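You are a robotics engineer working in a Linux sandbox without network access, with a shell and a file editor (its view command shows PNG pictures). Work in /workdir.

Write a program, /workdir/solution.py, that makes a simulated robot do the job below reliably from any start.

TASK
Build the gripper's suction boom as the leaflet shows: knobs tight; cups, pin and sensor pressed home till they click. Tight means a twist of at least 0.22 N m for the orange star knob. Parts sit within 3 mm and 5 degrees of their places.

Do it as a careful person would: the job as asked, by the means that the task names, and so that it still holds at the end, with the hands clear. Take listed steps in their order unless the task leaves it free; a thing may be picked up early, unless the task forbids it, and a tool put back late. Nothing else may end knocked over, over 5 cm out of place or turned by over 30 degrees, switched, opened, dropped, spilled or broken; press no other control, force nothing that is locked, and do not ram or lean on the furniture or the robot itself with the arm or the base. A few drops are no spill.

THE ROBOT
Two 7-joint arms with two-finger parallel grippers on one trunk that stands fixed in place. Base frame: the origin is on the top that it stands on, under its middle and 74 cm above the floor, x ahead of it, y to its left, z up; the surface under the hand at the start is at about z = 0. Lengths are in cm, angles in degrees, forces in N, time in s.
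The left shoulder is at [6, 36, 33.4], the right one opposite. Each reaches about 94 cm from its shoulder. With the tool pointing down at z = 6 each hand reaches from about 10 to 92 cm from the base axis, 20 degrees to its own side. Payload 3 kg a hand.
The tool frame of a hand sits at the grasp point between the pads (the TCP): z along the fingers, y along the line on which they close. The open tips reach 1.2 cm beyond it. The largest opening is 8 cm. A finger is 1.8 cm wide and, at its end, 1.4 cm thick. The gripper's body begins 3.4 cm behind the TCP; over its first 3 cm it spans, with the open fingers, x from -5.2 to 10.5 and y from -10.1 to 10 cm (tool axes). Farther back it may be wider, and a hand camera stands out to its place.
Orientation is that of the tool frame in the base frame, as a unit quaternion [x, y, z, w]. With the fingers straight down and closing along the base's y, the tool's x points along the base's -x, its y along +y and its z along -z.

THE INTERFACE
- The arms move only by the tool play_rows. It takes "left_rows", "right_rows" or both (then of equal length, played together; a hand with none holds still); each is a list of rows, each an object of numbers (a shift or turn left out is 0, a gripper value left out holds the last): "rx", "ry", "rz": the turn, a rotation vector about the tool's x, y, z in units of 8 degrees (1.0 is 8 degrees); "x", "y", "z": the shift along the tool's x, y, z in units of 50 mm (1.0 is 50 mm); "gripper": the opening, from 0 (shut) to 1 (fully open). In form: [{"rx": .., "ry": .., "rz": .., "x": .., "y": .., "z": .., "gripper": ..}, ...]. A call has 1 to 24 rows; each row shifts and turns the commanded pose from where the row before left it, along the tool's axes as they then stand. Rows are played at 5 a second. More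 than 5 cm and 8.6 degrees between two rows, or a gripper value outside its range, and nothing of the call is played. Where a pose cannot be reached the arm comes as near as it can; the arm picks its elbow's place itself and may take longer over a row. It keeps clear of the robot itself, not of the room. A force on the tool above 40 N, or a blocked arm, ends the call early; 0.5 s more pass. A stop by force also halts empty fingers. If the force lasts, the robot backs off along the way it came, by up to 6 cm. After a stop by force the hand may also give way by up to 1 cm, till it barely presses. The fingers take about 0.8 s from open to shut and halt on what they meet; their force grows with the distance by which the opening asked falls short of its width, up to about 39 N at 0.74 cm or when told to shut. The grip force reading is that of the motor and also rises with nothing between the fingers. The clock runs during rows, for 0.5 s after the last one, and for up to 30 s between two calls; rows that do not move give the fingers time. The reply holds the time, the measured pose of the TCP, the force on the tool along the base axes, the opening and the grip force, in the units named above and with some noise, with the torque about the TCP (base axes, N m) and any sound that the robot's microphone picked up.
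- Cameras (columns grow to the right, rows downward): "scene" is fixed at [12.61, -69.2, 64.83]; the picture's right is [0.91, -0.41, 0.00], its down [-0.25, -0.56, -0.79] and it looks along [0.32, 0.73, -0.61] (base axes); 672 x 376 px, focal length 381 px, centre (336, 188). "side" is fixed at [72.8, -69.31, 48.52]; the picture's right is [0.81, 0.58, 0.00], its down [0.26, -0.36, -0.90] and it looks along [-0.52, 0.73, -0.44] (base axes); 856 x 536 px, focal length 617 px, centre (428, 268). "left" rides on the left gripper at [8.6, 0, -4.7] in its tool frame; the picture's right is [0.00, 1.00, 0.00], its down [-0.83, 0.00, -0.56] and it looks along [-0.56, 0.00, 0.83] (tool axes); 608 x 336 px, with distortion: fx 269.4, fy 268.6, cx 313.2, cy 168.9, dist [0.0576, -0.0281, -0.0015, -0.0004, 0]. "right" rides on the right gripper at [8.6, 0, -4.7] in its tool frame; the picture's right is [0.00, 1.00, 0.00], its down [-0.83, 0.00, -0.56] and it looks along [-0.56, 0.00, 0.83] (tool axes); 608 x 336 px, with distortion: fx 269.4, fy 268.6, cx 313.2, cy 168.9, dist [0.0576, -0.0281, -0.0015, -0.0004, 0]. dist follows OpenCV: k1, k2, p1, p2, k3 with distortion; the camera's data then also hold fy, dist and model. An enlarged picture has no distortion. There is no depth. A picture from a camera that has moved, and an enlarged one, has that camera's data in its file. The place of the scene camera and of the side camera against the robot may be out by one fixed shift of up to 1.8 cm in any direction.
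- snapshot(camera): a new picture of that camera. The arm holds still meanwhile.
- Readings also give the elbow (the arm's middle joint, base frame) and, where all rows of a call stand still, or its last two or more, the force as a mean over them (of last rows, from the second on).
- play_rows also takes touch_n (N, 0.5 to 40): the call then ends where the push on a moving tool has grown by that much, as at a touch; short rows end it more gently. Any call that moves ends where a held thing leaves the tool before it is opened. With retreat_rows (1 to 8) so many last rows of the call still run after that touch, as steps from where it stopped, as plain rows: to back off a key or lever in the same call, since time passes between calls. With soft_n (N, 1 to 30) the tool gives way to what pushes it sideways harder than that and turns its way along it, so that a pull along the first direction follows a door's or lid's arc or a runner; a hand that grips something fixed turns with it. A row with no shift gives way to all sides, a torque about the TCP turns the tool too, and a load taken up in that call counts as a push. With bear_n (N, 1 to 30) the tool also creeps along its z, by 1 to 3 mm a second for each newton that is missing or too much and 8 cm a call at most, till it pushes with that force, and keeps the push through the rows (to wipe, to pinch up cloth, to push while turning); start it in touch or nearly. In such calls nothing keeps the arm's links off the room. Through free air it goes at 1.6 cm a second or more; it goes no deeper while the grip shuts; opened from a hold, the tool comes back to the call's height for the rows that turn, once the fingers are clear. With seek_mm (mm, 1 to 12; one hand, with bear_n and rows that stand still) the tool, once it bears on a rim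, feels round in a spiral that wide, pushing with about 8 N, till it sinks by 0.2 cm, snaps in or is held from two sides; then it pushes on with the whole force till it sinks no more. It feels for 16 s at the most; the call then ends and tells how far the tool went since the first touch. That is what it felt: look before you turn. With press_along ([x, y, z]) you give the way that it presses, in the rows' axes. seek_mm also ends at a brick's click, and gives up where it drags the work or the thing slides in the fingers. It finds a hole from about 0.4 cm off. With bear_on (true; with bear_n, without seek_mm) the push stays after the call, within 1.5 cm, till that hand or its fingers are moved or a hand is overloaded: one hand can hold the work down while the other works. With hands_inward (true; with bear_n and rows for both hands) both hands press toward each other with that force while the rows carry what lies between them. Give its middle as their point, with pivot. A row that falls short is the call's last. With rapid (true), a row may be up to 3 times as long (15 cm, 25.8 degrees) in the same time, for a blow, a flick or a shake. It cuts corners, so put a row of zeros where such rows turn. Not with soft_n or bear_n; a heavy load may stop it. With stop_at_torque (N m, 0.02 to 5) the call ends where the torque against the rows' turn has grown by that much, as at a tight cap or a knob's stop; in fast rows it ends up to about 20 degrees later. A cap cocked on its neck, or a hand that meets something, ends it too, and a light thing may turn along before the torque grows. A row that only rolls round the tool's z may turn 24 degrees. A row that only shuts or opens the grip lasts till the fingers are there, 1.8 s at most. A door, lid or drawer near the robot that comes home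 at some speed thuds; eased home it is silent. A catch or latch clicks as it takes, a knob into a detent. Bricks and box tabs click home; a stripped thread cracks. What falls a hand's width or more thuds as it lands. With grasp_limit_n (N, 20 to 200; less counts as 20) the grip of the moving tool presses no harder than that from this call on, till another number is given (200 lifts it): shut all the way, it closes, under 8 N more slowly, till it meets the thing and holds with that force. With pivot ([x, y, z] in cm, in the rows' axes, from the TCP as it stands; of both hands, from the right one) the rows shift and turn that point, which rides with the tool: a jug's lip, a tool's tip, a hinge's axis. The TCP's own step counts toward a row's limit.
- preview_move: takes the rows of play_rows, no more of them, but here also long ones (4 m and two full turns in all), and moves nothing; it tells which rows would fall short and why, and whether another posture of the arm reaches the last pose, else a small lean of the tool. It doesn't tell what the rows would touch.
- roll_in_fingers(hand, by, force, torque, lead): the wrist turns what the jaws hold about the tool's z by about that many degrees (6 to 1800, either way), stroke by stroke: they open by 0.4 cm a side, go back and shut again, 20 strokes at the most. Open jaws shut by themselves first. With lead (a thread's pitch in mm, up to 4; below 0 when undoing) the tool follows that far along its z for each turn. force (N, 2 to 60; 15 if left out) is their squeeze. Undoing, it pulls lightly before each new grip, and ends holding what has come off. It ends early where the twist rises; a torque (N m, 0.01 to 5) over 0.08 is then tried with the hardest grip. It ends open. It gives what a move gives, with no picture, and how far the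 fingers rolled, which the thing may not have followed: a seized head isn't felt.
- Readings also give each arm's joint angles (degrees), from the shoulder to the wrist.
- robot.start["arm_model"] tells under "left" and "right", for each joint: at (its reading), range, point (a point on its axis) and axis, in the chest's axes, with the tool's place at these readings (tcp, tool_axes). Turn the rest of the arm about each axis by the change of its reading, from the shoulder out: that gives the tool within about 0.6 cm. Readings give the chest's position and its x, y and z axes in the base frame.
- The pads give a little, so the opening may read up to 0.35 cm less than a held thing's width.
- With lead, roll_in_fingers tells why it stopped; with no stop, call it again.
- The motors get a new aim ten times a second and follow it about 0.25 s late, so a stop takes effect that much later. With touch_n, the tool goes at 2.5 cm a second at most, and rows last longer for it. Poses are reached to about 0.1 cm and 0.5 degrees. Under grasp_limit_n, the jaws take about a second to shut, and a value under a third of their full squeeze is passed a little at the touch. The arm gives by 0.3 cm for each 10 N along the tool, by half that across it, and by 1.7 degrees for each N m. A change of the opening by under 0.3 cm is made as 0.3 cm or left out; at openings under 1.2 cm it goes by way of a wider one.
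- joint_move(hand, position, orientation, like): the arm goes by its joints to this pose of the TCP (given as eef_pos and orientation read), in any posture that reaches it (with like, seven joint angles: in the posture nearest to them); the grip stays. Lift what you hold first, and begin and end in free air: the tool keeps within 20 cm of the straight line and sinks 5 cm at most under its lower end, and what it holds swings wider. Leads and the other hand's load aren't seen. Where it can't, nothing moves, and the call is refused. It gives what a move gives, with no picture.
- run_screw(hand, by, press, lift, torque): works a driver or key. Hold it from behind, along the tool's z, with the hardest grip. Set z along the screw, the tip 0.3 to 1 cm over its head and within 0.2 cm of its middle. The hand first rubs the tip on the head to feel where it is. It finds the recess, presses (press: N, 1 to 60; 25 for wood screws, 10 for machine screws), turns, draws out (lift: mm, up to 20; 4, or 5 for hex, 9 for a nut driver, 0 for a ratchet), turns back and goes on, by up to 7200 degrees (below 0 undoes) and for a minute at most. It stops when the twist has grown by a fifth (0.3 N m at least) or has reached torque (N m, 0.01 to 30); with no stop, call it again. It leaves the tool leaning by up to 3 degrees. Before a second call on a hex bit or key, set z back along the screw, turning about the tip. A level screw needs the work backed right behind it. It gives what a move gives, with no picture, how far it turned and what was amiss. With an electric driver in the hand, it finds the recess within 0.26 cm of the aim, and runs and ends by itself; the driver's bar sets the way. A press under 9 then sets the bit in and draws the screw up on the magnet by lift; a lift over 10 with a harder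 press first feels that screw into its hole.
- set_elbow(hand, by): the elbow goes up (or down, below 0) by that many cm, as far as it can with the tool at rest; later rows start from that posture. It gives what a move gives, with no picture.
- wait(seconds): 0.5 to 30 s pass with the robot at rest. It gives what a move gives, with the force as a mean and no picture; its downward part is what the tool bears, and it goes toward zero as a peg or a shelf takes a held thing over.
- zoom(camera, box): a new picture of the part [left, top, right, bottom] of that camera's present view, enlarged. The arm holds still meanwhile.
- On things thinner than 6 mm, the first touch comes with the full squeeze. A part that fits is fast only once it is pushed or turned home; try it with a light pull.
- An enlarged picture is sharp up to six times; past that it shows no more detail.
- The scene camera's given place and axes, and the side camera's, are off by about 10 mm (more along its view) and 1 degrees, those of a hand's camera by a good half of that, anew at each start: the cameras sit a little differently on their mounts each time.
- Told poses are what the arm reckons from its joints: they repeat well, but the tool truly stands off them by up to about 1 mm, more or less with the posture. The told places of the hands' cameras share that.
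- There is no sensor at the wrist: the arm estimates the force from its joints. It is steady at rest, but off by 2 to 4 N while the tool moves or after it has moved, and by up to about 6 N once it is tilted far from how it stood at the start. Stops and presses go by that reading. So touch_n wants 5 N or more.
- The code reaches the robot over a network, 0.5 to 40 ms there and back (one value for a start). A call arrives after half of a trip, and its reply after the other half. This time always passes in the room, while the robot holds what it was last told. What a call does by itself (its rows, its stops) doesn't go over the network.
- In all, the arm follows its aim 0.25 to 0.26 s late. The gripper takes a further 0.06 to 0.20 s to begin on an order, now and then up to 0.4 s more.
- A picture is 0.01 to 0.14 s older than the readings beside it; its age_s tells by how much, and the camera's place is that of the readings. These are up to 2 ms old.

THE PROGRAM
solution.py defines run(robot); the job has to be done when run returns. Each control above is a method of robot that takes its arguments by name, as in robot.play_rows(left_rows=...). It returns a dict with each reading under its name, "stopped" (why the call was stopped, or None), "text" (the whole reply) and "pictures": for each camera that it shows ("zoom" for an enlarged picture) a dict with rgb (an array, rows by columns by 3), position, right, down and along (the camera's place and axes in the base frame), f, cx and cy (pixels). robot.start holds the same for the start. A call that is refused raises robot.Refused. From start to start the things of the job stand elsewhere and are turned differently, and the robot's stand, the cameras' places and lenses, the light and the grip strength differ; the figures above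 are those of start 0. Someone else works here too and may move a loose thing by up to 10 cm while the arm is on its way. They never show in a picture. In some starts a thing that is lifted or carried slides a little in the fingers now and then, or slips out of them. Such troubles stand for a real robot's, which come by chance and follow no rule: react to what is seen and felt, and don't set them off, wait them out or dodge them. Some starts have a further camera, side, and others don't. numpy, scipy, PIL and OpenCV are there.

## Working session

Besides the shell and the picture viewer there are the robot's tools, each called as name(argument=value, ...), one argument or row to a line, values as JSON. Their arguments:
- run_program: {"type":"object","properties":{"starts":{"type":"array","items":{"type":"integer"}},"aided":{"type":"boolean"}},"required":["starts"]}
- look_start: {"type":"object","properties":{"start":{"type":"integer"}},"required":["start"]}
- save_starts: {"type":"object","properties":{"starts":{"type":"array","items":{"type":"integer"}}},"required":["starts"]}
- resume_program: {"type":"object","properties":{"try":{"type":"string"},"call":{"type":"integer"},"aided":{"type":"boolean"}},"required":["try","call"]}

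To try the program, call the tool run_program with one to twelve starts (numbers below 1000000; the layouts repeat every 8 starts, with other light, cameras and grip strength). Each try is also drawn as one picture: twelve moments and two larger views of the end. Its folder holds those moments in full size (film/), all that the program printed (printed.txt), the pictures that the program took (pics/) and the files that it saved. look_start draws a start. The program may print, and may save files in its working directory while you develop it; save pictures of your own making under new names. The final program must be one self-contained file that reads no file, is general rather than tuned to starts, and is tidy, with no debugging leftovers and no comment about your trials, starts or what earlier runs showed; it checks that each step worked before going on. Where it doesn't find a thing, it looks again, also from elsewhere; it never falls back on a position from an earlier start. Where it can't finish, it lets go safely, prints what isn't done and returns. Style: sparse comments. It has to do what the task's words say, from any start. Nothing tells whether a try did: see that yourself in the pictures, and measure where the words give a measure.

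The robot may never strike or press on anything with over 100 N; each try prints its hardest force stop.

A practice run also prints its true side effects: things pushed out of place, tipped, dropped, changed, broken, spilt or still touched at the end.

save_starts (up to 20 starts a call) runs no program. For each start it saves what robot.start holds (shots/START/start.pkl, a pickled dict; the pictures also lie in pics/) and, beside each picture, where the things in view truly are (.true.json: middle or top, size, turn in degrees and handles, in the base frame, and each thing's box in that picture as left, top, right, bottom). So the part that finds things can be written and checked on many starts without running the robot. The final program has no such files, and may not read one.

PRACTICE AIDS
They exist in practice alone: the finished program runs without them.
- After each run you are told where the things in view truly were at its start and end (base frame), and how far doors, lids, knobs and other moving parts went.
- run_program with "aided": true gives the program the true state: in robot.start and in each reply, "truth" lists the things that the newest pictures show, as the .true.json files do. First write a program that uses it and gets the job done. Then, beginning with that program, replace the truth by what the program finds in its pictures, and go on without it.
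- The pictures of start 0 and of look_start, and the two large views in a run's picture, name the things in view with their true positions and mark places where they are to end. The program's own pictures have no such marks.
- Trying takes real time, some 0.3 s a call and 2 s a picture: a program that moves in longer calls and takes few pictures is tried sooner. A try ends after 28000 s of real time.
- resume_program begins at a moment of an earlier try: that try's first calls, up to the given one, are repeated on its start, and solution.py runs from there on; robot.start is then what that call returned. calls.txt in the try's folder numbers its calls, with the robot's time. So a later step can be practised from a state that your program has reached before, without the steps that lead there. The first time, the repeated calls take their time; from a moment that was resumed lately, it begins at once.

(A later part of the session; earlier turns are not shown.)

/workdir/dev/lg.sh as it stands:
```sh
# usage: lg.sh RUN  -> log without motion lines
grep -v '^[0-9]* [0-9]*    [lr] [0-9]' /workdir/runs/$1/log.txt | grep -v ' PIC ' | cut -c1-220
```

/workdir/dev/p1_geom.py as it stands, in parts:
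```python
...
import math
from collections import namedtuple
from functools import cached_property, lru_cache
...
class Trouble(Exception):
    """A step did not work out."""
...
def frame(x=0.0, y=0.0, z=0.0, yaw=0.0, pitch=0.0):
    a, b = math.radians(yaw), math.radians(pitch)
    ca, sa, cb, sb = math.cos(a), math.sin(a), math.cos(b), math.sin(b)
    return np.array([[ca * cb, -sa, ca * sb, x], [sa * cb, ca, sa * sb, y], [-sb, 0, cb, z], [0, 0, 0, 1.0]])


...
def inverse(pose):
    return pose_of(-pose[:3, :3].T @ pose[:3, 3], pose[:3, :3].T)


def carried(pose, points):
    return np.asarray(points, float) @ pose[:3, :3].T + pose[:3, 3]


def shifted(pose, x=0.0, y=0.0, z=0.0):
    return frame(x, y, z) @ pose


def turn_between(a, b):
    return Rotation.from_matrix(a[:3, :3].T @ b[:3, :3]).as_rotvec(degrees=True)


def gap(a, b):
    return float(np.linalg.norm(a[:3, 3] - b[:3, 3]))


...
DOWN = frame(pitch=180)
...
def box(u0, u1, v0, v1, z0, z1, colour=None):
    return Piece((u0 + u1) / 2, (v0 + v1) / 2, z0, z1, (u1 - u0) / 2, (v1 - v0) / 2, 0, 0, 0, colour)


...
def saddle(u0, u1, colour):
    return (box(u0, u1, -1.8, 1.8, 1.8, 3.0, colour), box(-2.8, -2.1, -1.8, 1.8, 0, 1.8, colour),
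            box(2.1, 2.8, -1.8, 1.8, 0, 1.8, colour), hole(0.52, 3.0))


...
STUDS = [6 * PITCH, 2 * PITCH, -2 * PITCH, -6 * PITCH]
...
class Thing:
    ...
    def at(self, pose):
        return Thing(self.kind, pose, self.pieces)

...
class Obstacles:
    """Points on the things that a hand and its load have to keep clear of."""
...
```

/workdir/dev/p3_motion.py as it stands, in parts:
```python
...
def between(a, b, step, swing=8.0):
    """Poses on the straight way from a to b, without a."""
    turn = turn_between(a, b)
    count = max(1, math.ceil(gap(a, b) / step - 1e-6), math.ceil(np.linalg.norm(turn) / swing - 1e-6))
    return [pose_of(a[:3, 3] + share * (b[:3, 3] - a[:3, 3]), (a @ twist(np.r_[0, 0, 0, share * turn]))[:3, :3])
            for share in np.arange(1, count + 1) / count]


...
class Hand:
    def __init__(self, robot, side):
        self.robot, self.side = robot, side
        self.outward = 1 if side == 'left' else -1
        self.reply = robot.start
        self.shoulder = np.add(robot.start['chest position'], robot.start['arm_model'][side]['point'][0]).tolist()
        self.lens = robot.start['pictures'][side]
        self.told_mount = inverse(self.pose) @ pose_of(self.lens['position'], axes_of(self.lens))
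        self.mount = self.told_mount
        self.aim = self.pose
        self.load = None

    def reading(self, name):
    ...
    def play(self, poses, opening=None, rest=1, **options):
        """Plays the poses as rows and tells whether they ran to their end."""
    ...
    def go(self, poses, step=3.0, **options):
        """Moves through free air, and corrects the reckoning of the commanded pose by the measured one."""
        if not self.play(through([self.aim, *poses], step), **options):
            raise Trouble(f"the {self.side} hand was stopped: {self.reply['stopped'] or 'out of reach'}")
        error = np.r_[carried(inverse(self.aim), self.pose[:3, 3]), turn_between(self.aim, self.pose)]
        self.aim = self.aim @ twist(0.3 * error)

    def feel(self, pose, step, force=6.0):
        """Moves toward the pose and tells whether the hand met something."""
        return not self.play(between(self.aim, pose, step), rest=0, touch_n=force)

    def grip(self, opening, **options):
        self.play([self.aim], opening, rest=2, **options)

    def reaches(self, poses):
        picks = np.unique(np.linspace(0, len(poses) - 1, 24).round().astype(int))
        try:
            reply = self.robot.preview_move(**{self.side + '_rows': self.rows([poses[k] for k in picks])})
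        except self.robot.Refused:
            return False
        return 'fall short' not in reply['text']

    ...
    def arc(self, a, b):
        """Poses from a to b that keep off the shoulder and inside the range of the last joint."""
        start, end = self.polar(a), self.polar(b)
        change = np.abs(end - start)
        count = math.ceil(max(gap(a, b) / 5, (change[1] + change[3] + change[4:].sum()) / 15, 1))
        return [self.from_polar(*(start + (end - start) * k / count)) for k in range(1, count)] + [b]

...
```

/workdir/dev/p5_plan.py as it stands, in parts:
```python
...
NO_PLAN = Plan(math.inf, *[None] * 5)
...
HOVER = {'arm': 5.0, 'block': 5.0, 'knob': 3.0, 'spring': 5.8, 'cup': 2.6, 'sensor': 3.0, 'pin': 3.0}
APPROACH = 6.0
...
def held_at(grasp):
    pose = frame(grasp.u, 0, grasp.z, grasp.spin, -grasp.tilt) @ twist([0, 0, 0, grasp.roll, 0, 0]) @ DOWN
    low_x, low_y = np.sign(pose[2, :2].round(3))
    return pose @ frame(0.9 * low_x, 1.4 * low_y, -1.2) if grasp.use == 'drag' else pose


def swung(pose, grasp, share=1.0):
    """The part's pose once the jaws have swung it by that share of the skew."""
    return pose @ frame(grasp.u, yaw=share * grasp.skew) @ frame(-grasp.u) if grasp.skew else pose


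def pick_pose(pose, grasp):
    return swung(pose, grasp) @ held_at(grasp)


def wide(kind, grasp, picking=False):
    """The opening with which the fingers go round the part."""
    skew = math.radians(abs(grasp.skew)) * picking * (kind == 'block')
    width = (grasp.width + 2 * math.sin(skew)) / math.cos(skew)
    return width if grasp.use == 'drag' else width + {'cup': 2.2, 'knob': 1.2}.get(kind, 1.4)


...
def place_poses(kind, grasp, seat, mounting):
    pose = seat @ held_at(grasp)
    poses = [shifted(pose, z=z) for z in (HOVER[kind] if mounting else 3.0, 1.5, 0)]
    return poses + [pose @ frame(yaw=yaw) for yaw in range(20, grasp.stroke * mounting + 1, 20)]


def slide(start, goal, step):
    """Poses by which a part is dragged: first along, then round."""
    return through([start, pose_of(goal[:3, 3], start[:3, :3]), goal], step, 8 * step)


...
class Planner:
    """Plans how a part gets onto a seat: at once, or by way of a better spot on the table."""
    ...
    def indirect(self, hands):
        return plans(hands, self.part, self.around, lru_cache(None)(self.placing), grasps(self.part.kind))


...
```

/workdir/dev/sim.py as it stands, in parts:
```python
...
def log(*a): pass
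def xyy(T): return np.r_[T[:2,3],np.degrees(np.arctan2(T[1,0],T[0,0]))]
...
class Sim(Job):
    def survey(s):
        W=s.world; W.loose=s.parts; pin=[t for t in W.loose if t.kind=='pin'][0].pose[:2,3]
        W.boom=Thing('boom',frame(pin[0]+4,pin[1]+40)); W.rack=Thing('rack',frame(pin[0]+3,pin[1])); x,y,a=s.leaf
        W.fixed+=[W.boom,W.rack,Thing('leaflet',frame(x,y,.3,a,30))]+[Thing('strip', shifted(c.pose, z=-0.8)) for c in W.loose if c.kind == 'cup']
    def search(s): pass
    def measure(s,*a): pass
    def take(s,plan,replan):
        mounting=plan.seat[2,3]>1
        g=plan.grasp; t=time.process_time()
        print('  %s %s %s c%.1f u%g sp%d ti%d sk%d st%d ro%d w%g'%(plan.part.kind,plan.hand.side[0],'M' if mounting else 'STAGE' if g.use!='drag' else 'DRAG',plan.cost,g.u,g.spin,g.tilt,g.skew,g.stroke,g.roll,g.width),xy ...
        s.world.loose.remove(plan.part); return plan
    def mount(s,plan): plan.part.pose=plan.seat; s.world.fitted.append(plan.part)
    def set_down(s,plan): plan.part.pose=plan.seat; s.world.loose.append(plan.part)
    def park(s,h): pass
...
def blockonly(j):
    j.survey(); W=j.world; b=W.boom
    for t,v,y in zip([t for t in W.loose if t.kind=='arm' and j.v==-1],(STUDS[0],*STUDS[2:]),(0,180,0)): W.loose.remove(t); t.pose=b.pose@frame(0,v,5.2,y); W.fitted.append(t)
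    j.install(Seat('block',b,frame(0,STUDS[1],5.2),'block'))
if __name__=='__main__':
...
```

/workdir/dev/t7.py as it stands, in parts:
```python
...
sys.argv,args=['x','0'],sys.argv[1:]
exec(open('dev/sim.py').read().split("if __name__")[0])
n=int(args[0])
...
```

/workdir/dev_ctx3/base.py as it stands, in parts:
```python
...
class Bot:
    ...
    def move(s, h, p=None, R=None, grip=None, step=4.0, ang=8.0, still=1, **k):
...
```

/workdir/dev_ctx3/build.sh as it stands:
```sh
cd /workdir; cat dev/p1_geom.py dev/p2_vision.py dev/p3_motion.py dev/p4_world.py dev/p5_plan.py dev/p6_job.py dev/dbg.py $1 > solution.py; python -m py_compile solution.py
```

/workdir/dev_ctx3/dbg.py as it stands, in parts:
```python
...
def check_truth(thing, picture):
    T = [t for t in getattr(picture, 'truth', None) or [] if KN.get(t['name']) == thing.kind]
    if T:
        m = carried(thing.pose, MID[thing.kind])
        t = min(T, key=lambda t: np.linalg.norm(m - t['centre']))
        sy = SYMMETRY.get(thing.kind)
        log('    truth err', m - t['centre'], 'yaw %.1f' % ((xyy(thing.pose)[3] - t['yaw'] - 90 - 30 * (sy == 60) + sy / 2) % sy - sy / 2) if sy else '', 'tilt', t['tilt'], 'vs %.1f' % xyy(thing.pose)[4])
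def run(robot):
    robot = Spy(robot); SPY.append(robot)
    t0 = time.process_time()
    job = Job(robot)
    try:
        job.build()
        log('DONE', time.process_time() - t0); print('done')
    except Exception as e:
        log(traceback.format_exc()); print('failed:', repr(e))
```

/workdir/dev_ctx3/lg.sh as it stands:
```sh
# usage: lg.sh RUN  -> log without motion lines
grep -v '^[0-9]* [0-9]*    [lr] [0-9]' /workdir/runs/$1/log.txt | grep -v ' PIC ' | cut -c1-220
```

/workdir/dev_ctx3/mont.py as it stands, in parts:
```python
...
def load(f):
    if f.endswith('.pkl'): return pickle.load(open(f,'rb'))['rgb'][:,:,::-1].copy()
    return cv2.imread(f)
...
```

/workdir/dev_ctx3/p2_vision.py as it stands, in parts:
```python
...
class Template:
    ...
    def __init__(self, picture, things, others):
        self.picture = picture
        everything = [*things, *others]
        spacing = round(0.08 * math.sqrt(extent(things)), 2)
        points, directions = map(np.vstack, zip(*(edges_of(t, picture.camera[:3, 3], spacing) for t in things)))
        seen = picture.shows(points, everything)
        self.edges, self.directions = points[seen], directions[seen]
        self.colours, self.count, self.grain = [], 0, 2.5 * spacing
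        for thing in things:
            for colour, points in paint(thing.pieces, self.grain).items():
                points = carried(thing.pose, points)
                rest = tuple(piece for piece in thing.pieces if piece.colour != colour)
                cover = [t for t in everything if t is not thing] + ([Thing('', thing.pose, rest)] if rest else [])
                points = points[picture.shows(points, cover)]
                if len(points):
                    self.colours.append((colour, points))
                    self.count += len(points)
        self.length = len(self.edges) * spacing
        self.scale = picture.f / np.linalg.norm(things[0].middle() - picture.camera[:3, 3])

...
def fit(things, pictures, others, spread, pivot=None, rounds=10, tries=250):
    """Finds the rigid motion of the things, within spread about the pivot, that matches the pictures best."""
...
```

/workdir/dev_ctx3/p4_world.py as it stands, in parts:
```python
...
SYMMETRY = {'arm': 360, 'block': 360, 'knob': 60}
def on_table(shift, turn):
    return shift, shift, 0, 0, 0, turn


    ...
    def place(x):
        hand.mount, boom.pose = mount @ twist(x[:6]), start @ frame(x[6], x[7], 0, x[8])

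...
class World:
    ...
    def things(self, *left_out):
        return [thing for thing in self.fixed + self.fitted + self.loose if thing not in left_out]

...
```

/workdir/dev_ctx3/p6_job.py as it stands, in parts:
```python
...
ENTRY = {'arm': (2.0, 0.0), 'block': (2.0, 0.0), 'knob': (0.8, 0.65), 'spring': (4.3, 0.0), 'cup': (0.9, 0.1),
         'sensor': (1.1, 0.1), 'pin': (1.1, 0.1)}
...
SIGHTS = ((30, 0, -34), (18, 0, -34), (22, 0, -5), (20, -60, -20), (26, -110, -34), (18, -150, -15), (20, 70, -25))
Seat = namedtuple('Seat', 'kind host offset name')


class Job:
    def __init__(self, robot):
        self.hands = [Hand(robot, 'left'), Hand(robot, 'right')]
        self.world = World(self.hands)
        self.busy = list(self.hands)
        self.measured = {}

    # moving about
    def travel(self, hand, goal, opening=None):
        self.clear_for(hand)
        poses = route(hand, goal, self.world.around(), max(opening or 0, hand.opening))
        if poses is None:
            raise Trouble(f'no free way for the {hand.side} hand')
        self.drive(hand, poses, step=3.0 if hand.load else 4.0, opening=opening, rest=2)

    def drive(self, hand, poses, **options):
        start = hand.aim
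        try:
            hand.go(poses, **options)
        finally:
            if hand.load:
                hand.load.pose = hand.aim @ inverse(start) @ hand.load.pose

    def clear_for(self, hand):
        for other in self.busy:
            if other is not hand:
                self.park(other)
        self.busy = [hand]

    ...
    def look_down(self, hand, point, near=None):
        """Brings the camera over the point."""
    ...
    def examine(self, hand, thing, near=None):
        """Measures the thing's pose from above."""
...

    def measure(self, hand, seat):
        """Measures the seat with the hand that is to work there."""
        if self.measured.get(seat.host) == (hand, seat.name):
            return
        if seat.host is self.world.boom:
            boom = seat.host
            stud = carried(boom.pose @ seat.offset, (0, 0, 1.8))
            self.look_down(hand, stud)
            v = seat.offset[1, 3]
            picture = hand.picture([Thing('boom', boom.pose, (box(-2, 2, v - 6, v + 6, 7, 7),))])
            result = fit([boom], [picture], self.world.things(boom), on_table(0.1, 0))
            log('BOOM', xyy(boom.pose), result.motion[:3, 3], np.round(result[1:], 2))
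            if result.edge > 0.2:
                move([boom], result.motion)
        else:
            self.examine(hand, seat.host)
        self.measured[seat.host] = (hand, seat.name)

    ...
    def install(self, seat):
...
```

```bash
cd /workdir; python - <<'E'
p=open('dev/p6_job.py').read()
p=p.replace("""Seat = namedtuple('Seat', 'kind host offset name')
""","""# The leaflet's steps: a part, its stud counted from the orange end, and its place on the boom or on that stud's saddle.
Step = namedtuple('Step', 'kind stud place')
STEPS = [*(Step('arm', n, (0, STUDS[n - 1], 5.2, 180 * (n == 3))) for n in (1, 3, 4)), Step('block', 2, (0, STUDS[1], 5.2)),
         *(Step('knob', n, (0, 0, 3)) for n in (1, 2, 3, 4)), *(Step('spring', n, (5, 0, 3)) for n in (1, 3, 4)),
         *(Step('cup', n, (5, 0, 6.4)) for n in (1, 3, 4)), Step('sensor', 2, (5, 0, 1.9)), Step('pin', 2, (-5, 0, 1.9))]
SADDLES = {step.stud: step for step in STEPS[:4]}
""")
p=p.replace("""        self.measured = {}
""","""        self.mounted, self.measured, self.failed = {}, None, []
""")
old=p[p.index("    def measure(self"):]
new='''    def host(self, step):
        return self.world.boom if step in SADDLES.values() else self.mounted[SADDLES[step.stud]]

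    def seat(self, step):
        return self.host(step).pose @ frame(*step.place)

    def measure(self, hand, step):
        """Measures the step's seat with the hand that is to work there."""
        host = self.host(step)
        if self.measured == (hand, step):
            return
        if host is self.world.boom:
            self.look_down(hand, carried(self.seat(step), (0, 0, 1.8)))
            v = step.place[1]
            picture = hand.picture([Thing('boom', host.pose, (box(-2, 2, v - 6, v + 6, 7, 7),))])
            result = fit([host], [picture], self.world.things(host), on_table(0.1, 0))
            log('BOOM', xyy(host.pose), result.motion[:3, 3], np.round(result[1:], 2))
            if result.edge > 0.2:
                move([host], result.motion)
        else:
            self.examine(hand, host)
        self.measured = (hand, step)

    # choosing what to do

    def first_reachable(self, offers):
        """The first of the plans that the arm can follow and that is unlike those that failed."""
        def fresh(plan):
            pose = pick_pose(plan.part.pose, plan.grasp)
            return not any(hand is plan.hand and gap(pose, other) < 1 and np.linalg.norm(turn_between(pose, other)) < 20
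                           for hand, other in self.failed)

        for plan in islice(filter(fresh, offers), 60):
            hand, grasp = plan.hand, plan.grasp
            self.clear_for(hand)
            pose = pick_pose(plan.part.pose, grasp)
            above = shifted(pose, *plan.way * APPROACH)
            if grasp.use == 'drag':
                rest = [pose @ held_at(grasp) for pose in (*slide(plan.part.pose, plan.seat, 3), shifted(plan.seat, z=APPROACH))]
            else:
                down = place_poses(plan.part.kind, grasp, plan.seat, plan.seat[2, 3] > 1)
                rest = [above, *hand.arc(above, down[0])[::-2][::-1], *down[2:]]
            if hand.reaches([*hand.arc(hand.aim, above)[::-2][::-1], pose, *rest]):
                return plan
        self.failed.clear()
        raise Trouble('no hand can get at the part')

    def offers(self, parts, seat, detours):
        """Plans for any of the parts, the cheapest first; each detour that was made makes another one dearer."""
        planners = [Planner(self.hands, self.world, part, seat) for part in parts]

        def merged(method):
            return heapq.merge(*(islice(method(planner, self.hands), 40) for planner in planners), key=lambda plan: plan.cost)

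        direct = list(merged(Planner.direct))
        easy = [plan for plan in direct if plan.cost < 4.5 + 2 * detours][:20]
        yield from easy
        yield from heapq.merge(direct[len(easy):], merged(Planner.indirect),
                               key=lambda plan: plan.cost + 3 * detours * (plan.grasp.use == 'drag'))

    # handling parts

    def approach(self, plan, replan):
        """Measures the part, plans anew, and brings the open hand close to it."""
        hand, part, world = plan.hand, plan.part, self.world
        above = self.examine(hand, part, pick_pose(part.pose, plan.grasp))
        plan = self.first_reachable(replan())
        log('PLAN', part.kind, hand.side, 'mount' if plan.seat[2, 3] > 1 else 'stage', round(plan.cost, 2), plan.grasp, plan.way, xyy(plan.seat))
        self.failed.append((hand, pick_pose(part.pose, plan.grasp)))
        self.travel(hand, shifted(pick_pose(part.pose, plan.grasp), *plan.way * APPROACH), wide(part.kind, plan.grasp, True))
        close = hand.picture([part])
        last = fit([part], [close], world.things(part), on_table(0.15, 2 * (part.kind in SYMMETRY)))
        log('LAST', last.motion[:2, 3] + (last.motion[:2, :2] - np.eye(2)) @ part.pose[:2, 3], np.round(last[1:], 2))
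        check_truth(part.at(last.motion @ part.pose), close)
        if last.length > 3 and (last.edge < 0.13 or last.colour < 0.45):
            raise Trouble(f'the {part.kind} has been moved')
        move([part], fit([part], [above, close], world.things(part), on_table(0.1, 1 * (part.kind in SYMMETRY))).motion)
        hand.go([shifted(pick_pose(part.pose, plan.grasp), *plan.way * APPROACH)], rest=0)
        return plan

    def drag(self, plan):
        hand, part, tips = plan.hand, plan.part, held_at(plan.grasp)
        if not hand.feel(shifted(part.pose @ tips, z=0.25), 0.4, 8):
            hand.play([hand.aim] * 10, rest=0, bear_n=9, bear_on=True)
            hand.aim = part.pose @ tips
            hand.play([pose @ tips for pose in slide(part.pose, plan.seat, 0.3)], bear_n=9, bear_on=True)
            hand.aim = hand.pose
            dragged = hand.aim @ inverse(tips)
            part.pose = frame(*dragged[:2, 3], 0, math.degrees(math.atan2(dragged[1, 0], dragged[0, 0])))
        hand.go([shifted(hand.aim, z=APPROACH)], step=1.0)
        self.examine(hand, part)

    def take(self, plan):
        hand, part = plan.hand, plan.part
        start = hand.aim
        blocked = hand.feel(pick_pose(part.pose, plan.grasp), 0.5, 8)
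        if not blocked:
            hand.play([hand.aim], rest=1)
            hand.grip(0, grasp_limit_n=200)
        if blocked or abs(hand.opening - plan.grasp.width) > 0.4:
            hand.grip(wide(part.kind, plan.grasp, True))
            hand.go([start], step=1.0)
            raise Trouble(f'the {part.kind} was not gripped')
        self.world.loose.remove(part)
        hand.load, hand.origin = part, plan._replace(seat=swung(part.pose, plan.grasp))
        part.pose = hand.aim @ inverse(hand.pose) @ hand.origin.seat
        self.drive(hand, [shifted(hand.aim, *plan.way * 1.5)], step=0.3, rest=0)
        self.drive(hand, [shifted(hand.aim, *plan.way * (APPROACH - 1.5))], step=1.5)

    def check_hold(self, plan):
        """Measures how the part sits in the fingers now."""
        hand, part, grasp = plan.hand, plan.part, plan.grasp
        if hand.opening < grasp.width - 0.5:
            raise Trouble(f'the {part.kind} has slipped out of the fingers')
        seen = part.at(hand.pose @ inverse(hand.aim) @ part.pose)
        picture = hand.picture([seen], 1.5)
        seen = part.at(picture.tool @ inverse(hand.aim) @ part.pose)
        pivot = picture.tool @ DOWN @ frame(pitch=grasp.tilt)
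        spin = 2 if part.kind == 'arm' else 0.3 * (part.kind in SYMMETRY)
        result = fit([seen], [picture], self.world.things(), (0, 0.04, 0, 0, 0, spin), pivot)
        slid = fit([seen], [picture], self.world.things(), (0.2, 0.04, 0.25, 0.5, 3, spin), pivot, 14, 350)
        check_truth(seen, picture)
        for r in (result, slid):
            change = inverse(pivot) @ r.motion @ pivot
            log('HOLD', part.kind, change[:3, 3], turn_between(np.eye(4), change), np.round(r[1:], 2))
            check_truth(seen.at(r.motion @ seen.pose), picture)
        if slid.edge > 1.25 * result.edge + 0.02:
            result = slid
        if result.edge > 0.15:
            part.pose = hand.aim @ inverse(picture.tool) @ result.motion @ seen.pose

    def tool_for(self, hand, seat, height):
        """The tool pose that puts the load that high over the seat."""
        return shifted(seat, z=height) @ inverse(hand.load.pose) @ hand.aim

    def lower(self, hand, seat, height, step):
        """Lowers the load until it meets something, and gives its height over the seat."""
        hold = inverse(hand.aim) @ hand.load.pose
        hand.feel(self.tool_for(hand, seat, height), step)
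        hand.load.pose = hand.aim @ hold
        return (hand.pose @ hold)[2, 3] - seat[2, 3]

    def let_go(self, plan, where, way=(0, 0, 1)):
        hand, part = plan.hand, plan.part
        hand.grip(wide(part.kind, plan.grasp))
        hand.load, part.pose = None, plan.seat
        where.append(part)
        hand.go([shifted(hand.aim, *np.multiply(way, 5))], step=1.2)

    def set_down(self, plan, way=(0, 0, 1)):
        hand = plan.hand
        self.travel(hand, self.tool_for(hand, shifted(plan.seat, *np.multiply(way, 3)), 0))
        self.check_hold(plan)
        self.drive(hand, [self.tool_for(hand, shifted(plan.seat, *np.multiply(way, 0.8)), 0)], step=1.0)
        self.lower(hand, plan.seat, 0.05, 0.06)
        self.let_go(plan, self.world.loose, way)

    def insert(self, plan):
        """Brings the part down to where it stops on its seat."""
        hand, kind, seat = plan.hand, plan.part.kind, plan.seat
        clear, stop = ENTRY[kind]
        self.travel(hand, self.tool_for(hand, seat, HOVER[kind]))
        for attempt in range(9):
            if attempt % 3 == 0:
                self.drive(hand, [self.tool_for(hand, seat, HOVER[kind])], step=1.0, rest=2)
                self.check_hold(plan)
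            angle = 2.4 * attempt
            aim = shifted(seat, *np.array([math.cos(angle), math.sin(angle)]) * 0.09 * math.sqrt(attempt))
            self.drive(hand, [self.tool_for(hand, aim, clear + 0.6)], step=0.8)
            height = self.lower(hand, aim, stop - 0.7, 0.1)
            log('HEIGHT', kind, attempt, round(height, 2))
            if height < stop + 0.4:
                return height
            self.drive(hand, [shifted(hand.aim, z=clear + 0.6 - height)], step=0.5, rest=0)
        raise Trouble(f'the {kind} does not go onto its seat')

    def press_home(self, plan):
        hand = plan.hand
        start = hand.aim
        for depth in np.arange(0.3, 2.8, 0.3):
            hand.play(between(hand.aim, shifted(start, z=-depth), 0.1), rest=0)
            if 'heard' in hand.reply or hand.reply['stopped']:
                break
        clicked = 'heard' in hand.reply
        hand.play(between(hand.aim, start, 0.4), rest=1)
        if not clicked:
            raise Trouble(f'the {plan.part.kind} did not click')

    def screw_down(self, plan):
        hand, grasp = plan.hand, plan.grasp
        top = hand.aim
        feed = 0.125 / 360
        turned = 0
        for _ in range(2700 // grasp.stroke):
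            start = shifted(top, z=-feed * turned)
            if turned:
                hand.grip(wide('knob', grasp))
                hand.play([start @ frame(yaw=yaw) for yaw in np.linspace(grasp.stroke, 0, grasp.stroke // 20 + 1)[1:]])
            hand.grip(0, grasp_limit_n=24)
            snug = hand.opening
            for first in range(0, grasp.stroke, 30):
                hand.play([shifted(start, z=-feed * yaw) @ frame(yaw=yaw) for yaw in (first + 15, first + 30)], rest=0)
                turned += 30
                if hand.opening > snug + 0.08 and turned > 720:
                    log('TIGHT', turned, hand.opening - snug)
                    return
        raise Trouble('the knob did not come tight')

    def mount(self, plan):
        kind = plan.part.kind
        self.take(plan)
        self.insert(plan)
        if kind == 'knob':
            self.screw_down(plan)
        elif kind in ('cup', 'sensor', 'pin'):
            self.press_home(plan)
        self.let_go(plan, self.world.fitted)

    def relocate(self, plan):
        if plan.grasp.use == 'drag':
            self.drag(plan)
        else:
            self.take(plan)
            self.set_down(plan)

    def unload(self):
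        """Puts what a hand still holds back where it was taken from."""
        for hand in self.hands:
            if hand.load and hand.opening < hand.origin.grasp.width - 0.5:
                hand.load = None
            if hand.load and hand.origin.seat[2, 3] > 0.3:
                self.insert(hand.origin)
                self.let_go(hand.origin, self.world.loose)
            if hand.load:
                self.set_down(hand.origin, hand.origin.way)

    def make_room(self):
        """Moves those knobs and springs aside that the arms and the block would shut in."""
        world = self.world
        coming = [Thing(step.kind, self.seat(step)) for step in SADDLES.values()]
        coming += [Thing('knob', shifted(host.pose, z=3)) for host in coming]
        for part in 2 * [thing for thing in world.loose if thing.kind in ('knob', 'spring')]:
            def planner():
                later = [thing for thing in world.things(part) if thing.kind not in ('arm', 'block')] + coming
                return Planner(self.hands, world, part, shifted(coming[1].pose, z=6), Obstacles(later))

            try:
                if part in world.loose and next(planner().direct(self.hands), NO_PLAN).cost > 4:
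                    plan = self.first_reachable(planner().indirect(self.hands))
                    self.relocate(self.approach(plan, lambda: planner().indirect([plan.hand])))
            except Trouble as trouble:
                log('TROUBLE', trouble)
                self.unload()

    def work_on(self, step, detours):
        """Mounts a part for the step, or else gets one into a better place; tells which it did."""
        self.search()
        parts = [thing for thing in self.world.loose if thing.kind == step.kind]
        plan = self.first_reachable(self.offers(parts, self.seat(step), detours))

        def planner():
            return Planner(self.hands, self.world, plan.part, self.seat(step))

        if plan.seat[2, 3] < 1:
            self.relocate(self.approach(plan, lambda: planner().indirect([plan.hand])))
            return False
        self.measure(plan.hand, step)
        self.mount(self.approach(plan, lambda: planner().direct([plan.hand])))
        self.mounted[step] = plan.part
        return True

    def open_steps(self):
        return [step for step in STEPS if self.mounted.get(step) not in self.world.fitted]

    def build(self):
        self.survey()
        self.make_room()
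        attempts, detours = Counter(), Counter()
        while self.open_steps():
            step = self.open_steps()[0]
            attempts[step] += 1
            try:
                detours[step] += not self.work_on(step, detours[step])
                self.failed.clear()
            except Trouble as trouble:
                log('TROUBLE', trouble)
                if attempts[step] > 9:
                    raise
                self.measured = None
                self.unload()
            if attempts[step] > 12:
                raise Trouble(f'the {step.kind} could not be brought to stud {step.stud}')

    def finish(self):
        self.unload()
        for hand in self.hands:
            self.park(hand)
'''
p=p.replace(old,new)
open('dev/p6_job.py','w').write(p)
g=open('dev/p1_geom.py').read().replace("from collections import namedtuple","from collections import Counter, namedtuple"); open('dev/p1_geom.py','w').write(g)
m=open('dev/p3_motion.py').read().replace("        self.load = None\n","        self.load = self.origin = None\n"); open('dev/p3_motion.py','w').write(m)
d=open('dev/dbg.py').read().replace("        job.build()\n","        job.build(); job.finish()\n"); open('dev/dbg.py','w').write(d)
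s=open('dev/sim.py').read()
s=s.replace("def take(s,plan,replan):","def approach(s,plan,replan):").replace("        s.world.loose.remove(plan.part); return plan","        return plan")
s=s.replace("def mount(s,plan): plan.part.pose=plan.seat;","def mount(s,plan): s.world.loose.remove(plan.part); plan.part.pose=plan.seat;")
s=s.replace("def set_down(s,plan): plan.part.pose=plan.seat; s.world.loose.append(plan.part)","def relocate(s,plan): plan.part.pose=plan.seat")
s=s.replace("    j.install(Seat('block',b,frame(0,STUDS[1],5.2),'block'))","    for k in range(5):\n        if j.work_on(STEPS[3],k): break")
open('dev/sim.py','w').write(s)
E
export OMP_NUM_THREADS=1 OPENBLAS_NUM_THREADS=1
sh dev/build.sh; timeout 550 python -u dev/sim.py 0 0 1 2 3 > tmp/a.txt 2>&1 & timeout 550 python -u dev/sim.py 0 4 5 6 7 > tmp/b.txt 2>&1; wait; cat tmp/a.txt tmp/b.txt
```

```text
L 0 [0. 0.] [ 26.  -28.3  -1. ]
  knob r STAGE c2.5 u0 sp120 ti12 sk0 st0 ro0 w2.97 [38.1 -1.1 50. ] [42. -1. 30.] 1s
  knob l STAGE c3.1 u0 sp180 ti12 sk-10 st0 ro0 w2.97 [38.9 16.4 30. ] [50. 29. 90.] 1s
  arm l STAGE c3.7 u5 sp45 ti-24 sk0 st0 ro0 w1.2 [27.2 30.4  2. ] [28. 43.  0.] 0s
  block l DRAG c10.1 u1.9 sp240 ti-12 sk0 st0 ro0 w2.5 [ 26.  -28.3  -1. ] [ 29.  -28.4  59. ] 8s
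  block l M c3.4 u3.5 sp180 ti-24 sk0 st0 ro0 w3.6 [ 29.  -28.4  59. ]  0s
  total 14s
L 1 [-5. 15.] [ 24.  -10.5 -24. ]
  knob r STAGE c4.5 u0 sp0 ti-12 sk10 st0 ro0 w2.97 [29.1 15.1 -7. ] [ 37.  16. 150.] 1s
  knob l STAGE c5.3 u0 sp120 ti12 sk20 st0 ro0 w2.97 [32.4 31.9 50. ] [  43.   50. -150.] 1s
  knob l STAGE c4.6 u0 sp180 ti12 sk0 st0 ro0 w2.97 [32.4  5.8 -1. ] [ 39.   8. 120.] 1s
  arm l M c4.1 u5 sp0 ti-45 sk0 st0 ro0 w1.2 [24.5 48.1 11. ]  0s
  block l DRAG c6.4 u0 sp300 ti-12 sk0 st0 ro0 w2.5 [ 24.  -10.5 -24. ] [ 30.4 -13.3 -44. ] 7s
  block r M c2.6 u0 sp180 ti0 sk0 st0 ro0 w3.6 [ 30.4 -13.3 -44. ]  0s
  knob r M c3.7 u0 sp0 ti0 sk0 st60 ro0 w2.97 [ 37.  16. 150.]  0s
  knob l M c4.0 u0 sp0 ti0 sk10 st60 ro0 w2.97 [39.1 33.3 20. ]  0s
  total 12s
L 2 [0. 0.] [ 28.7 -28.5   5. ]
  knob l STAGE c4.3 u0 sp180 ti12 sk0 st0 ro0 w2.97 [36.7  9.4 -3. ] [42. 27.  0.] 1s
  knob r STAGE c4.1 u0 sp0 ti-24 sk0 st0 ro0 w2.97 [36.6 -7.3 -6. ] [44. -7. 30.] 1s
  block l DRAG c9.2 u1.9 sp240 ti-12 sk0 st0 ro0 w2.5 [ 28.7 -28.5   5. ] [ 30.1 -29.1  45. ] 8s
  block l M c2.5 u0 sp180 ti0 sk0 st0 ro0 w3.6 [ 30.1 -29.1  45. ]  0s
  knob r M c3.9 u0 sp180 ti0 sk-20 st60 ro0 w2.97 [38.8  0.6 10. ]  0s
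  knob l M c3.9 u0 sp0 ti0 sk-20 st60 ro0 w2.97 [44.  12.4 14. ]  0s
  total 12s
L 3 [ 0. 10.] [ 15.3 -15.1 -15. ]
  knob l STAGE c4.5 u0 sp300 ti-24 sk20 st0 ro0 w2.97 [35.3 24.3 30. ] [46. 47. 30.] 0s
  arm l STAGE c3.7 u5 sp45 ti-12 sk0 st0 ro0 w1.2 [28.  40.6 -3. ] [22. 53. 30.] 0s
  block l M c4.2 u0 sp180 ti12 sk15 st0 ro0 w3.6 [ 15.3 -15.1 -15. ]  1s
  total 4s
L 4 [0. 5.] [ 26.1 -22.2 -21. ]
  knob l STAGE c3.4 u0 sp180 ti12 sk0 st0 ro0 w2.97 [38.1 16.6 10. ] [ 50.  42. 150.] 1s
  knob l STAGE c3.3 u0 sp180 ti-12 sk0 st0 ro0 w2.97 [41.2 22.8  2. ] [ 42.  48. 150.] 1s
  knob r STAGE c4.3 u0 sp0 ti-24 sk0 st0 ro0 w2.97 [33.9 -1.9  3. ] [44. -2. 90.] 1s
  arm l M c3.7 u5 sp0 ti-24 sk0 st0 ro0 w1.2 [16.9 50.2 -7. ]  0s
  arm l STAGE c3.4 u5 sp30 ti-24 sk0 st0 ro0 w1.2 [23.6 38.4 -6. ] [26. 48.  0.] 0s
  block l DRAG c6.1 u0 sp270 ti-12 sk0 st0 ro0 w2.5 [ 26.1 -22.2 -21. ] [ 27.2 -19.4 -21. ] 13s
  block r M c2.9 u-5.3 sp180 ti-45 sk0 st0 ro0 w3.6 [ 27.2 -19.4 -21. ]  0s
  total 19s
L 5 [  0. -10.] [ 28.1 -38.5  -6. ]
  knob l STAGE c4.6 u0 sp0 ti-24 sk-10 st0 ro0 w2.97 [37.1 -4.5 27. ] [  18.    7. -120.] 1s
  arm l STAGE c4.8 u5 sp255 ti-35 sk0 st0 ro0 w1.2 [15.7 20.6 31. ] [ 46.  33. -30.] 0s
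  block r DRAG c14.0 u-1.9 sp300 ti-24 sk0 st0 ro-14 w0 [ 28.1 -38.5  -6. ] [ 32.7 -36.5  -6. ] 5s
  block r STAGE c7.8 u5.3 sp0 ti0 sk0 st0 ro0 w3.6 [ 32.7 -36.5  -6. ] [14. -7.  0.] 7s
  block r M c2.1 u0 sp180 ti0 sk0 st0 ro0 w3.6 [14. -7.  0.]  0s
  knob l M c3.8 u0 sp180 ti0 sk-20 st120 ro0 w2.97 [41.5 12.4  7. ]  0s
  total 16s
L 6 [  0. -10.] [ 32.3 -33.4   2. ]
  knob l STAGE c5.4 u0 sp300 ti-12 sk20 st0 ro0 w2.97 [34.1 -3.4 36. ] [ 42. -15. -90.] 0s
  knob l STAGE c3.4 u0 sp180 ti0 sk-10 st180 ro0 w2.97 [39.9 -6.1 28. ] [ 18.   7. 150.] 1s
  block r DRAG c11.5 u1.9 sp300 ti-24 sk0 st0 ro0 w2.5 [ 32.3 -33.4   2. ] [ 32.4 -36.4   2. ] 4s
  block r STAGE c8.6 u3.5 sp0 ti-12 sk0 st0 ro0 w3.6 [ 32.4 -36.4   2. ] [14. -7.  0.] 7s
  block r M c2.1 u0 sp180 ti0 sk0 st0 ro0 w3.6 [14. -7.  0.]  0s
  total 14s
L 7 [0. 0.] [ 28.5 -27.2  22. ]
  knob l STAGE c4.3 u0 sp300 ti-24 sk10 st0 ro0 w2.97 [33.6 14.2 49. ] [ 44.  13. -30.] 0s
  knob l STAGE c4.0 u0 sp180 ti12 sk-10 st0 ro0 w2.97 [36.4  7.8 23. ] [42.  1. 30.] 0s
  knob l STAGE c3.1 u0 sp180 ti12 sk0 st0 ro0 w2.97 [36.8 -7.4  4. ] [46. -7. 60.] 1s
  arm l STAGE c6.0 u5 sp60 ti-45 sk0 st0 ro0 w1.2 [19.4 30.  -1. ] [ 36.  43. -60.] 0s
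  block l DRAG c8.9 u1.9 sp240 ti-12 sk0 st0 ro0 w2.5 [ 28.5 -27.2  22. ] [ 29.1 -28.6  62. ] 6s
  block l M c3.3 u3.5 sp180 ti-24 sk0 st0 ro0 w3.6 [ 29.1 -28.6  62. ]  0s
  total 10s
```

run_program(
  starts=[0,3],
  aided=true,
)

```text
start 0: the program ran to its end; ended at 95 s after 74 calls; force stops 0; side effects: none; picture: runs/020_start0/film.png
truly, at the start (base frame, cm): black cup arm middle [29.5, 30.5, 3.7], turned -88.0 degrees; yellow stem spring middle [41.3, 29.7, 1.7], turned -90.0 degrees; black cup arm middle [29.9, 38.3, 3.7], turned -87.0 degrees; yellow stem spring middle [40.6, 36.3, 1.7], turned -73.0 degrees; black cup arm middle [40.3, 50.4, 3.7], turned -60.0 degrees; yellow stem spring middle [44.6, 39.7, 1.7], turned -78.0 degrees; red locator block middle [26.0, -28.3, 1.5], turned -91.0 degrees; blue bellows cup middle [43.0, -19.0, 2.9], turned -90.0 degrees; blue bellows cup middle [43.0, -27.0, 2.9], turned -90.0 degrees; blue bellows cup middle [43.0, -35.0, 2.9], turned -90.0 degrees; tall locating pin middle [26.0, -37.0, 5.6], turned -90.0 degrees; orange-tipped sensor middle [32.0, -37.0, 4.6], turned -90.0 degrees; orange star knob middle [45.7, 20.9, 1.2], turned -68.0 degrees; orange star knob middle [38.1, -1.1, 1.2], turned -70.0 degrees; orange star knob middle [38.9, 16.4, 1.2], turned -90.0 degrees; orange star knob middle [47.0, 9.4, 1.2], turned -112.0 degrees
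truly, at the end (base frame, cm): black cup arm middle [29.5, 30.5, 3.7], turned -88.0 degrees; yellow stem spring middle [41.3, 29.7, 1.7], turned -90.0 degrees; black cup arm middle [29.9, 38.3, 3.7], turned -87.0 degrees; yellow stem spring middle [40.6, 36.3, 1.7], turned -73.0 degrees; black cup arm middle [40.3, 50.4, 3.7], turned -60.0 degrees; yellow stem spring middle [44.6, 39.7, 1.7], turned -78.0 degrees; red locator block middle [26.0, -28.3, 1.5], turned -91.0 degrees; blue bellows cup middle [43.0, -19.0, 2.9], turned -90.0 degrees; blue bellows cup middle [43.0, -27.0, 2.9], turned -90.0 degrees; blue bellows cup middle [43.0, -35.0, 2.9], turned -90.0 degrees; tall locating pin middle [26.0, -37.0, 5.6], turned -90.0 degrees; orange-tipped sensor middle [32.0, -37.0, 4.6], turned -90.0 degrees; orange star knob middle [45.7, 20.9, 1.2], turned -68.0 degrees; orange star knob middle [38.1, -1.1, 1.2], turned -70.0 degrees; orange star knob middle [38.9, 16.4, 1.2], turned -90.0 degrees; orange star knob middle [47.0, 9.4, 1.2], turned -112.0 degrees
failed: ValueError('zero-size array to reduction operation minimum which has no identity')

start 3: the program ran to its end; ended at 100 s after 77 calls; force stops 0; side effects: none; picture: runs/020_start3/film.png
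truly, at the start (base frame, cm): black cup arm middle [30.3, 40.5, 3.7], turned -93.0 degrees; yellow stem spring middle [46.1, 37.7, 1.7], turned -50.0 degrees; black cup arm middle [25.5, 50.2, 3.7], turned -94.0 degrees; yellow stem spring middle [34.1, 46.9, 1.7], turned -63.0 degrees; black cup arm middle [31.4, 58.1, 3.7], turned -64.0 degrees; yellow stem spring middle [40.6, 54.6, 1.7], turned -107.0 degrees; red locator block middle [15.3, -15.1, 1.5], turned -105.0 degrees; blue bellows cup middle [43.0, -9.0, 2.9], turned -90.0 degrees; blue bellows cup middle [43.0, -17.0, 2.9], turned -90.0 degrees; blue bellows cup middle [43.0, -25.0, 2.9], turned -90.0 degrees; tall locating pin middle [26.0, -27.0, 5.6], turned -90.0 degrees; orange-tipped sensor middle [32.0, -27.0, 4.6], turned -90.0 degrees; orange star knob middle [35.3, 24.3, 1.2], turned -90.0 degrees; orange star knob middle [42.4, 26.4, 1.2], turned -52.0 degrees; orange star knob middle [45.8, 20.2, 1.2], turned -69.0 degrees; orange star knob middle [46.4, 10.3, 1.2], turned -108.0 degrees
truly, at the end (base frame, cm): black cup arm middle [30.3, 40.5, 3.7], turned -93.0 degrees; yellow stem spring middle [46.1, 37.7, 1.7], turned -50.0 degrees; black cup arm middle [25.5, 50.2, 3.7], turned -94.0 degrees; yellow stem spring middle [34.1, 46.9, 1.7], turned -63.0 degrees; black cup arm middle [31.4, 58.1, 3.7], turned -64.0 degrees; yellow stem spring middle [40.6, 54.6, 1.7], turned -107.0 degrees; red locator block middle [15.3, -15.1, 1.5], turned -105.0 degrees; blue bellows cup middle [43.0, -9.0, 2.9], turned -90.0 degrees; blue bellows cup middle [43.0, -17.0, 2.9], turned -90.0 degrees; blue bellows cup middle [43.0, -25.0, 2.9], turned -90.0 degrees; tall locating pin middle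 [26.0, -27.0, 5.6], turned -90.0 degrees; orange-tipped sensor middle [32.0, -27.0, 4.6], turned -90.0 degrees; orange star knob middle [35.3, 24.3, 1.2], turned -90.0 degrees; orange star knob middle [42.4, 26.4, 1.2], turned -52.0 degrees; orange star knob middle [45.8, 20.2, 1.2], turned -69.0 degrees; orange star knob middle [46.4, 10.3, 1.2], turned -108.0 degrees
failed: ValueError('zero-size array to reduction operation minimum which has no identity')
```

```bash
cd /workdir; sh dev/lg.sh 020_start0 | tail -32
```

```text
  File "solution.py", line 847, in find_loose
    (thing,), result = best_fit(guesses, pictures, self.things(), on_table(0.9, 12 * bool(symmetry)))
                       ~~~~~~~~^^^^^^^^^^^^^^^^^^^^^^^^^^^^^^^^^^^^^^^^^^^^^^^^^^^^^^^^^^^^^^^^^^^^^^
  File "solution.py", line 730, in best_fit
    return run(guesses)[0]
           ~~~^^^^^^^^^
  File "solution.py", line 723, in run
    results = [(group, fit(group, pictures, others, spread, **effort)) for group in groups]
                       ~~~^^^^^^^^^^^^^^^^^^^^^^^^^^^^^^^^^^^^^^^^^^^
  File "solution.py", line 474, in fit
    templates = [Template(picture, moved, others) for picture in pictures]
                 ~~~~~~~~^^^^^^^^^^^^^^^^^^^^^^^^
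  File "solution.py", line 422, in __init__
    points = points[picture.shows(points, cover)]
                    ~~~~~~~~~~~~~^^^^^^^^^^^^^^^
  File "solution.py", line 309, in shows
    seen[seen] = distance([*self.fingers, *things], rays, 0.0).min(1, initial=0) > -0.02
                 ~~~~~~~~^^^^^^^^^^^^^^^^^^^^^^^^^^^^^^^^^^^^^
  File "solution.py", line 220, in distance
    result[near] = np.minimum(result[near], solid_distance(thing.pieces, local[near]))
                                            ~~~~~~~~~~~~~~^^^^^^^^^^^^^^^^^^^^^^^^^^^
  File "solution.py", line 189, in solid_distance
    return np.min([piece_distance(piece, points) for piece in pieces if piece.z1 > piece.z0], 0)
           ~~~~~~^^^^^^^^^^^^^^^^^^^^^^^^^^^^^^^^^^^^^^^^^^^^^^^^^^^^^^^^^^^^^^^^^^^^^^^^^^^^^^^
    return _wrapreduction(a, np.minimum, 'min', axis, None, out,
                          keepdims=keepdims, initial=initial, where=where)
    return ufunc.reduce(obj, axis, dtype, out, **passkwargs)
           ~~~~~~~~~~~~^^^^^^^^^^^^^^^^^^^^^^^^^^^^^^^^^^^^^
ValueError: zero-size array to reduction operation minimum which has no identity
```

```bash
cd /workdir; python - <<'E'
p=open('dev/p2_vision.py').read()
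p=p.replace("rest = tuple(piece for piece in thing.pieces if piece.colour != colour)","rest = tuple(piece for piece in thing.pieces if piece.colour != colour and piece.z1 > piece.z0)")
open('dev/p2_vision.py','w').write(p)
E
sh dev/build.sh; cat dev/t2.py; sh dev/lg.sh 020_start0 | head -12
```

```text
exec(open('dev/t_common.py').read())
VERB[0]=int(sys.argv[1]); ims=[]
for s in sys.argv[2:]:
    t0=time.time()
    pics=[load(f) for f in sorted(glob.glob(f'runs/013_start{s}/p0*.pkl'))]
    hs={k:H([p for p in pics if p.d['side']==k][0].d['mount']) for k in('left','right')}
    hs['left'].shoulder=np.array([6,36,33.4]); hs['right'].shoulder=np.array([6,-36,33.4])
    for p in pics: p.hand=hs[p.d['side']]
    W=World(hs.values()); W.find_boom(pics[3::4]); t1=time.time()
    for k,h in hs.items():
        m=h.mount; r=calibrate(h,[p for p in pics if p.hand is h],W.boom); log(k,r,(inverse(m)@h.mount)[:3,3],turn_between(m,h.mount),xyy(W.boom.pose))
    W.find_leaflet(pics); t2=time.time(); W.find_loose(pics); t3=time.time(); W.find_rack(pics)
    TT=true_things(pics); out=[]
    for th in W.loose:
        c=min((t for t in TT if t.kind==th.kind),key=lambda t:gap(t.pose,th.pose)); sy=SYMMETRY.get(th.kind,1)
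        out.append('%s %.2f/%.0f'%(th.kind[:3],gap(c.pose,th.pose),(xyy(th.pose)[3]-xyy(c.pose)[3]+sy/2)%sy-sy/2))
    print(s,[W.count(k) for k in COUNTS],*out,np.round([t1-t0,t2-t1,t3-t2,time.time()-t3],1))
    ims.append(draw(pics[2],W.things()[3:],z=1))
mont(ims,'tmp/a.png',3,530,True)
29 31 boom [29.97  2.64 -0.    0.18  0.  ] (0.21435113372529663, 0.7769293818544004, 1217.44)
29 31 leaflet [53.6  -0.7   0.3   0.28 30.  ] (0.59852776052506, 0.9686807654091337, 191.88)
51 60 CAL right 74 0.011369305481191663 [0.32 0.2  1.49] [-0.08  0.01 -0.09] [30.01  3.   -0.   -0.    0.  ]
74 95 CAL left 66 0.017953015881744243 [-0.36 -0.   -1.26] [0.07 0.16 0.18] [30.04  3.01 -0.    0.03  0.  ]
74 95 rack [ 29.01 -37.     0.     0.04   0.  ] (0.34208901872708336, 0.9485704447562097, 438.88)
74 95 Traceback (most recent call last):
  File "solution.py", line 1623, in run
    job.build(); job.finish()
    ~~~~~~~~~^^
  File "solution.py", line 1543, in build
    self.survey()
    ~~~~~~~~~~~^^
```

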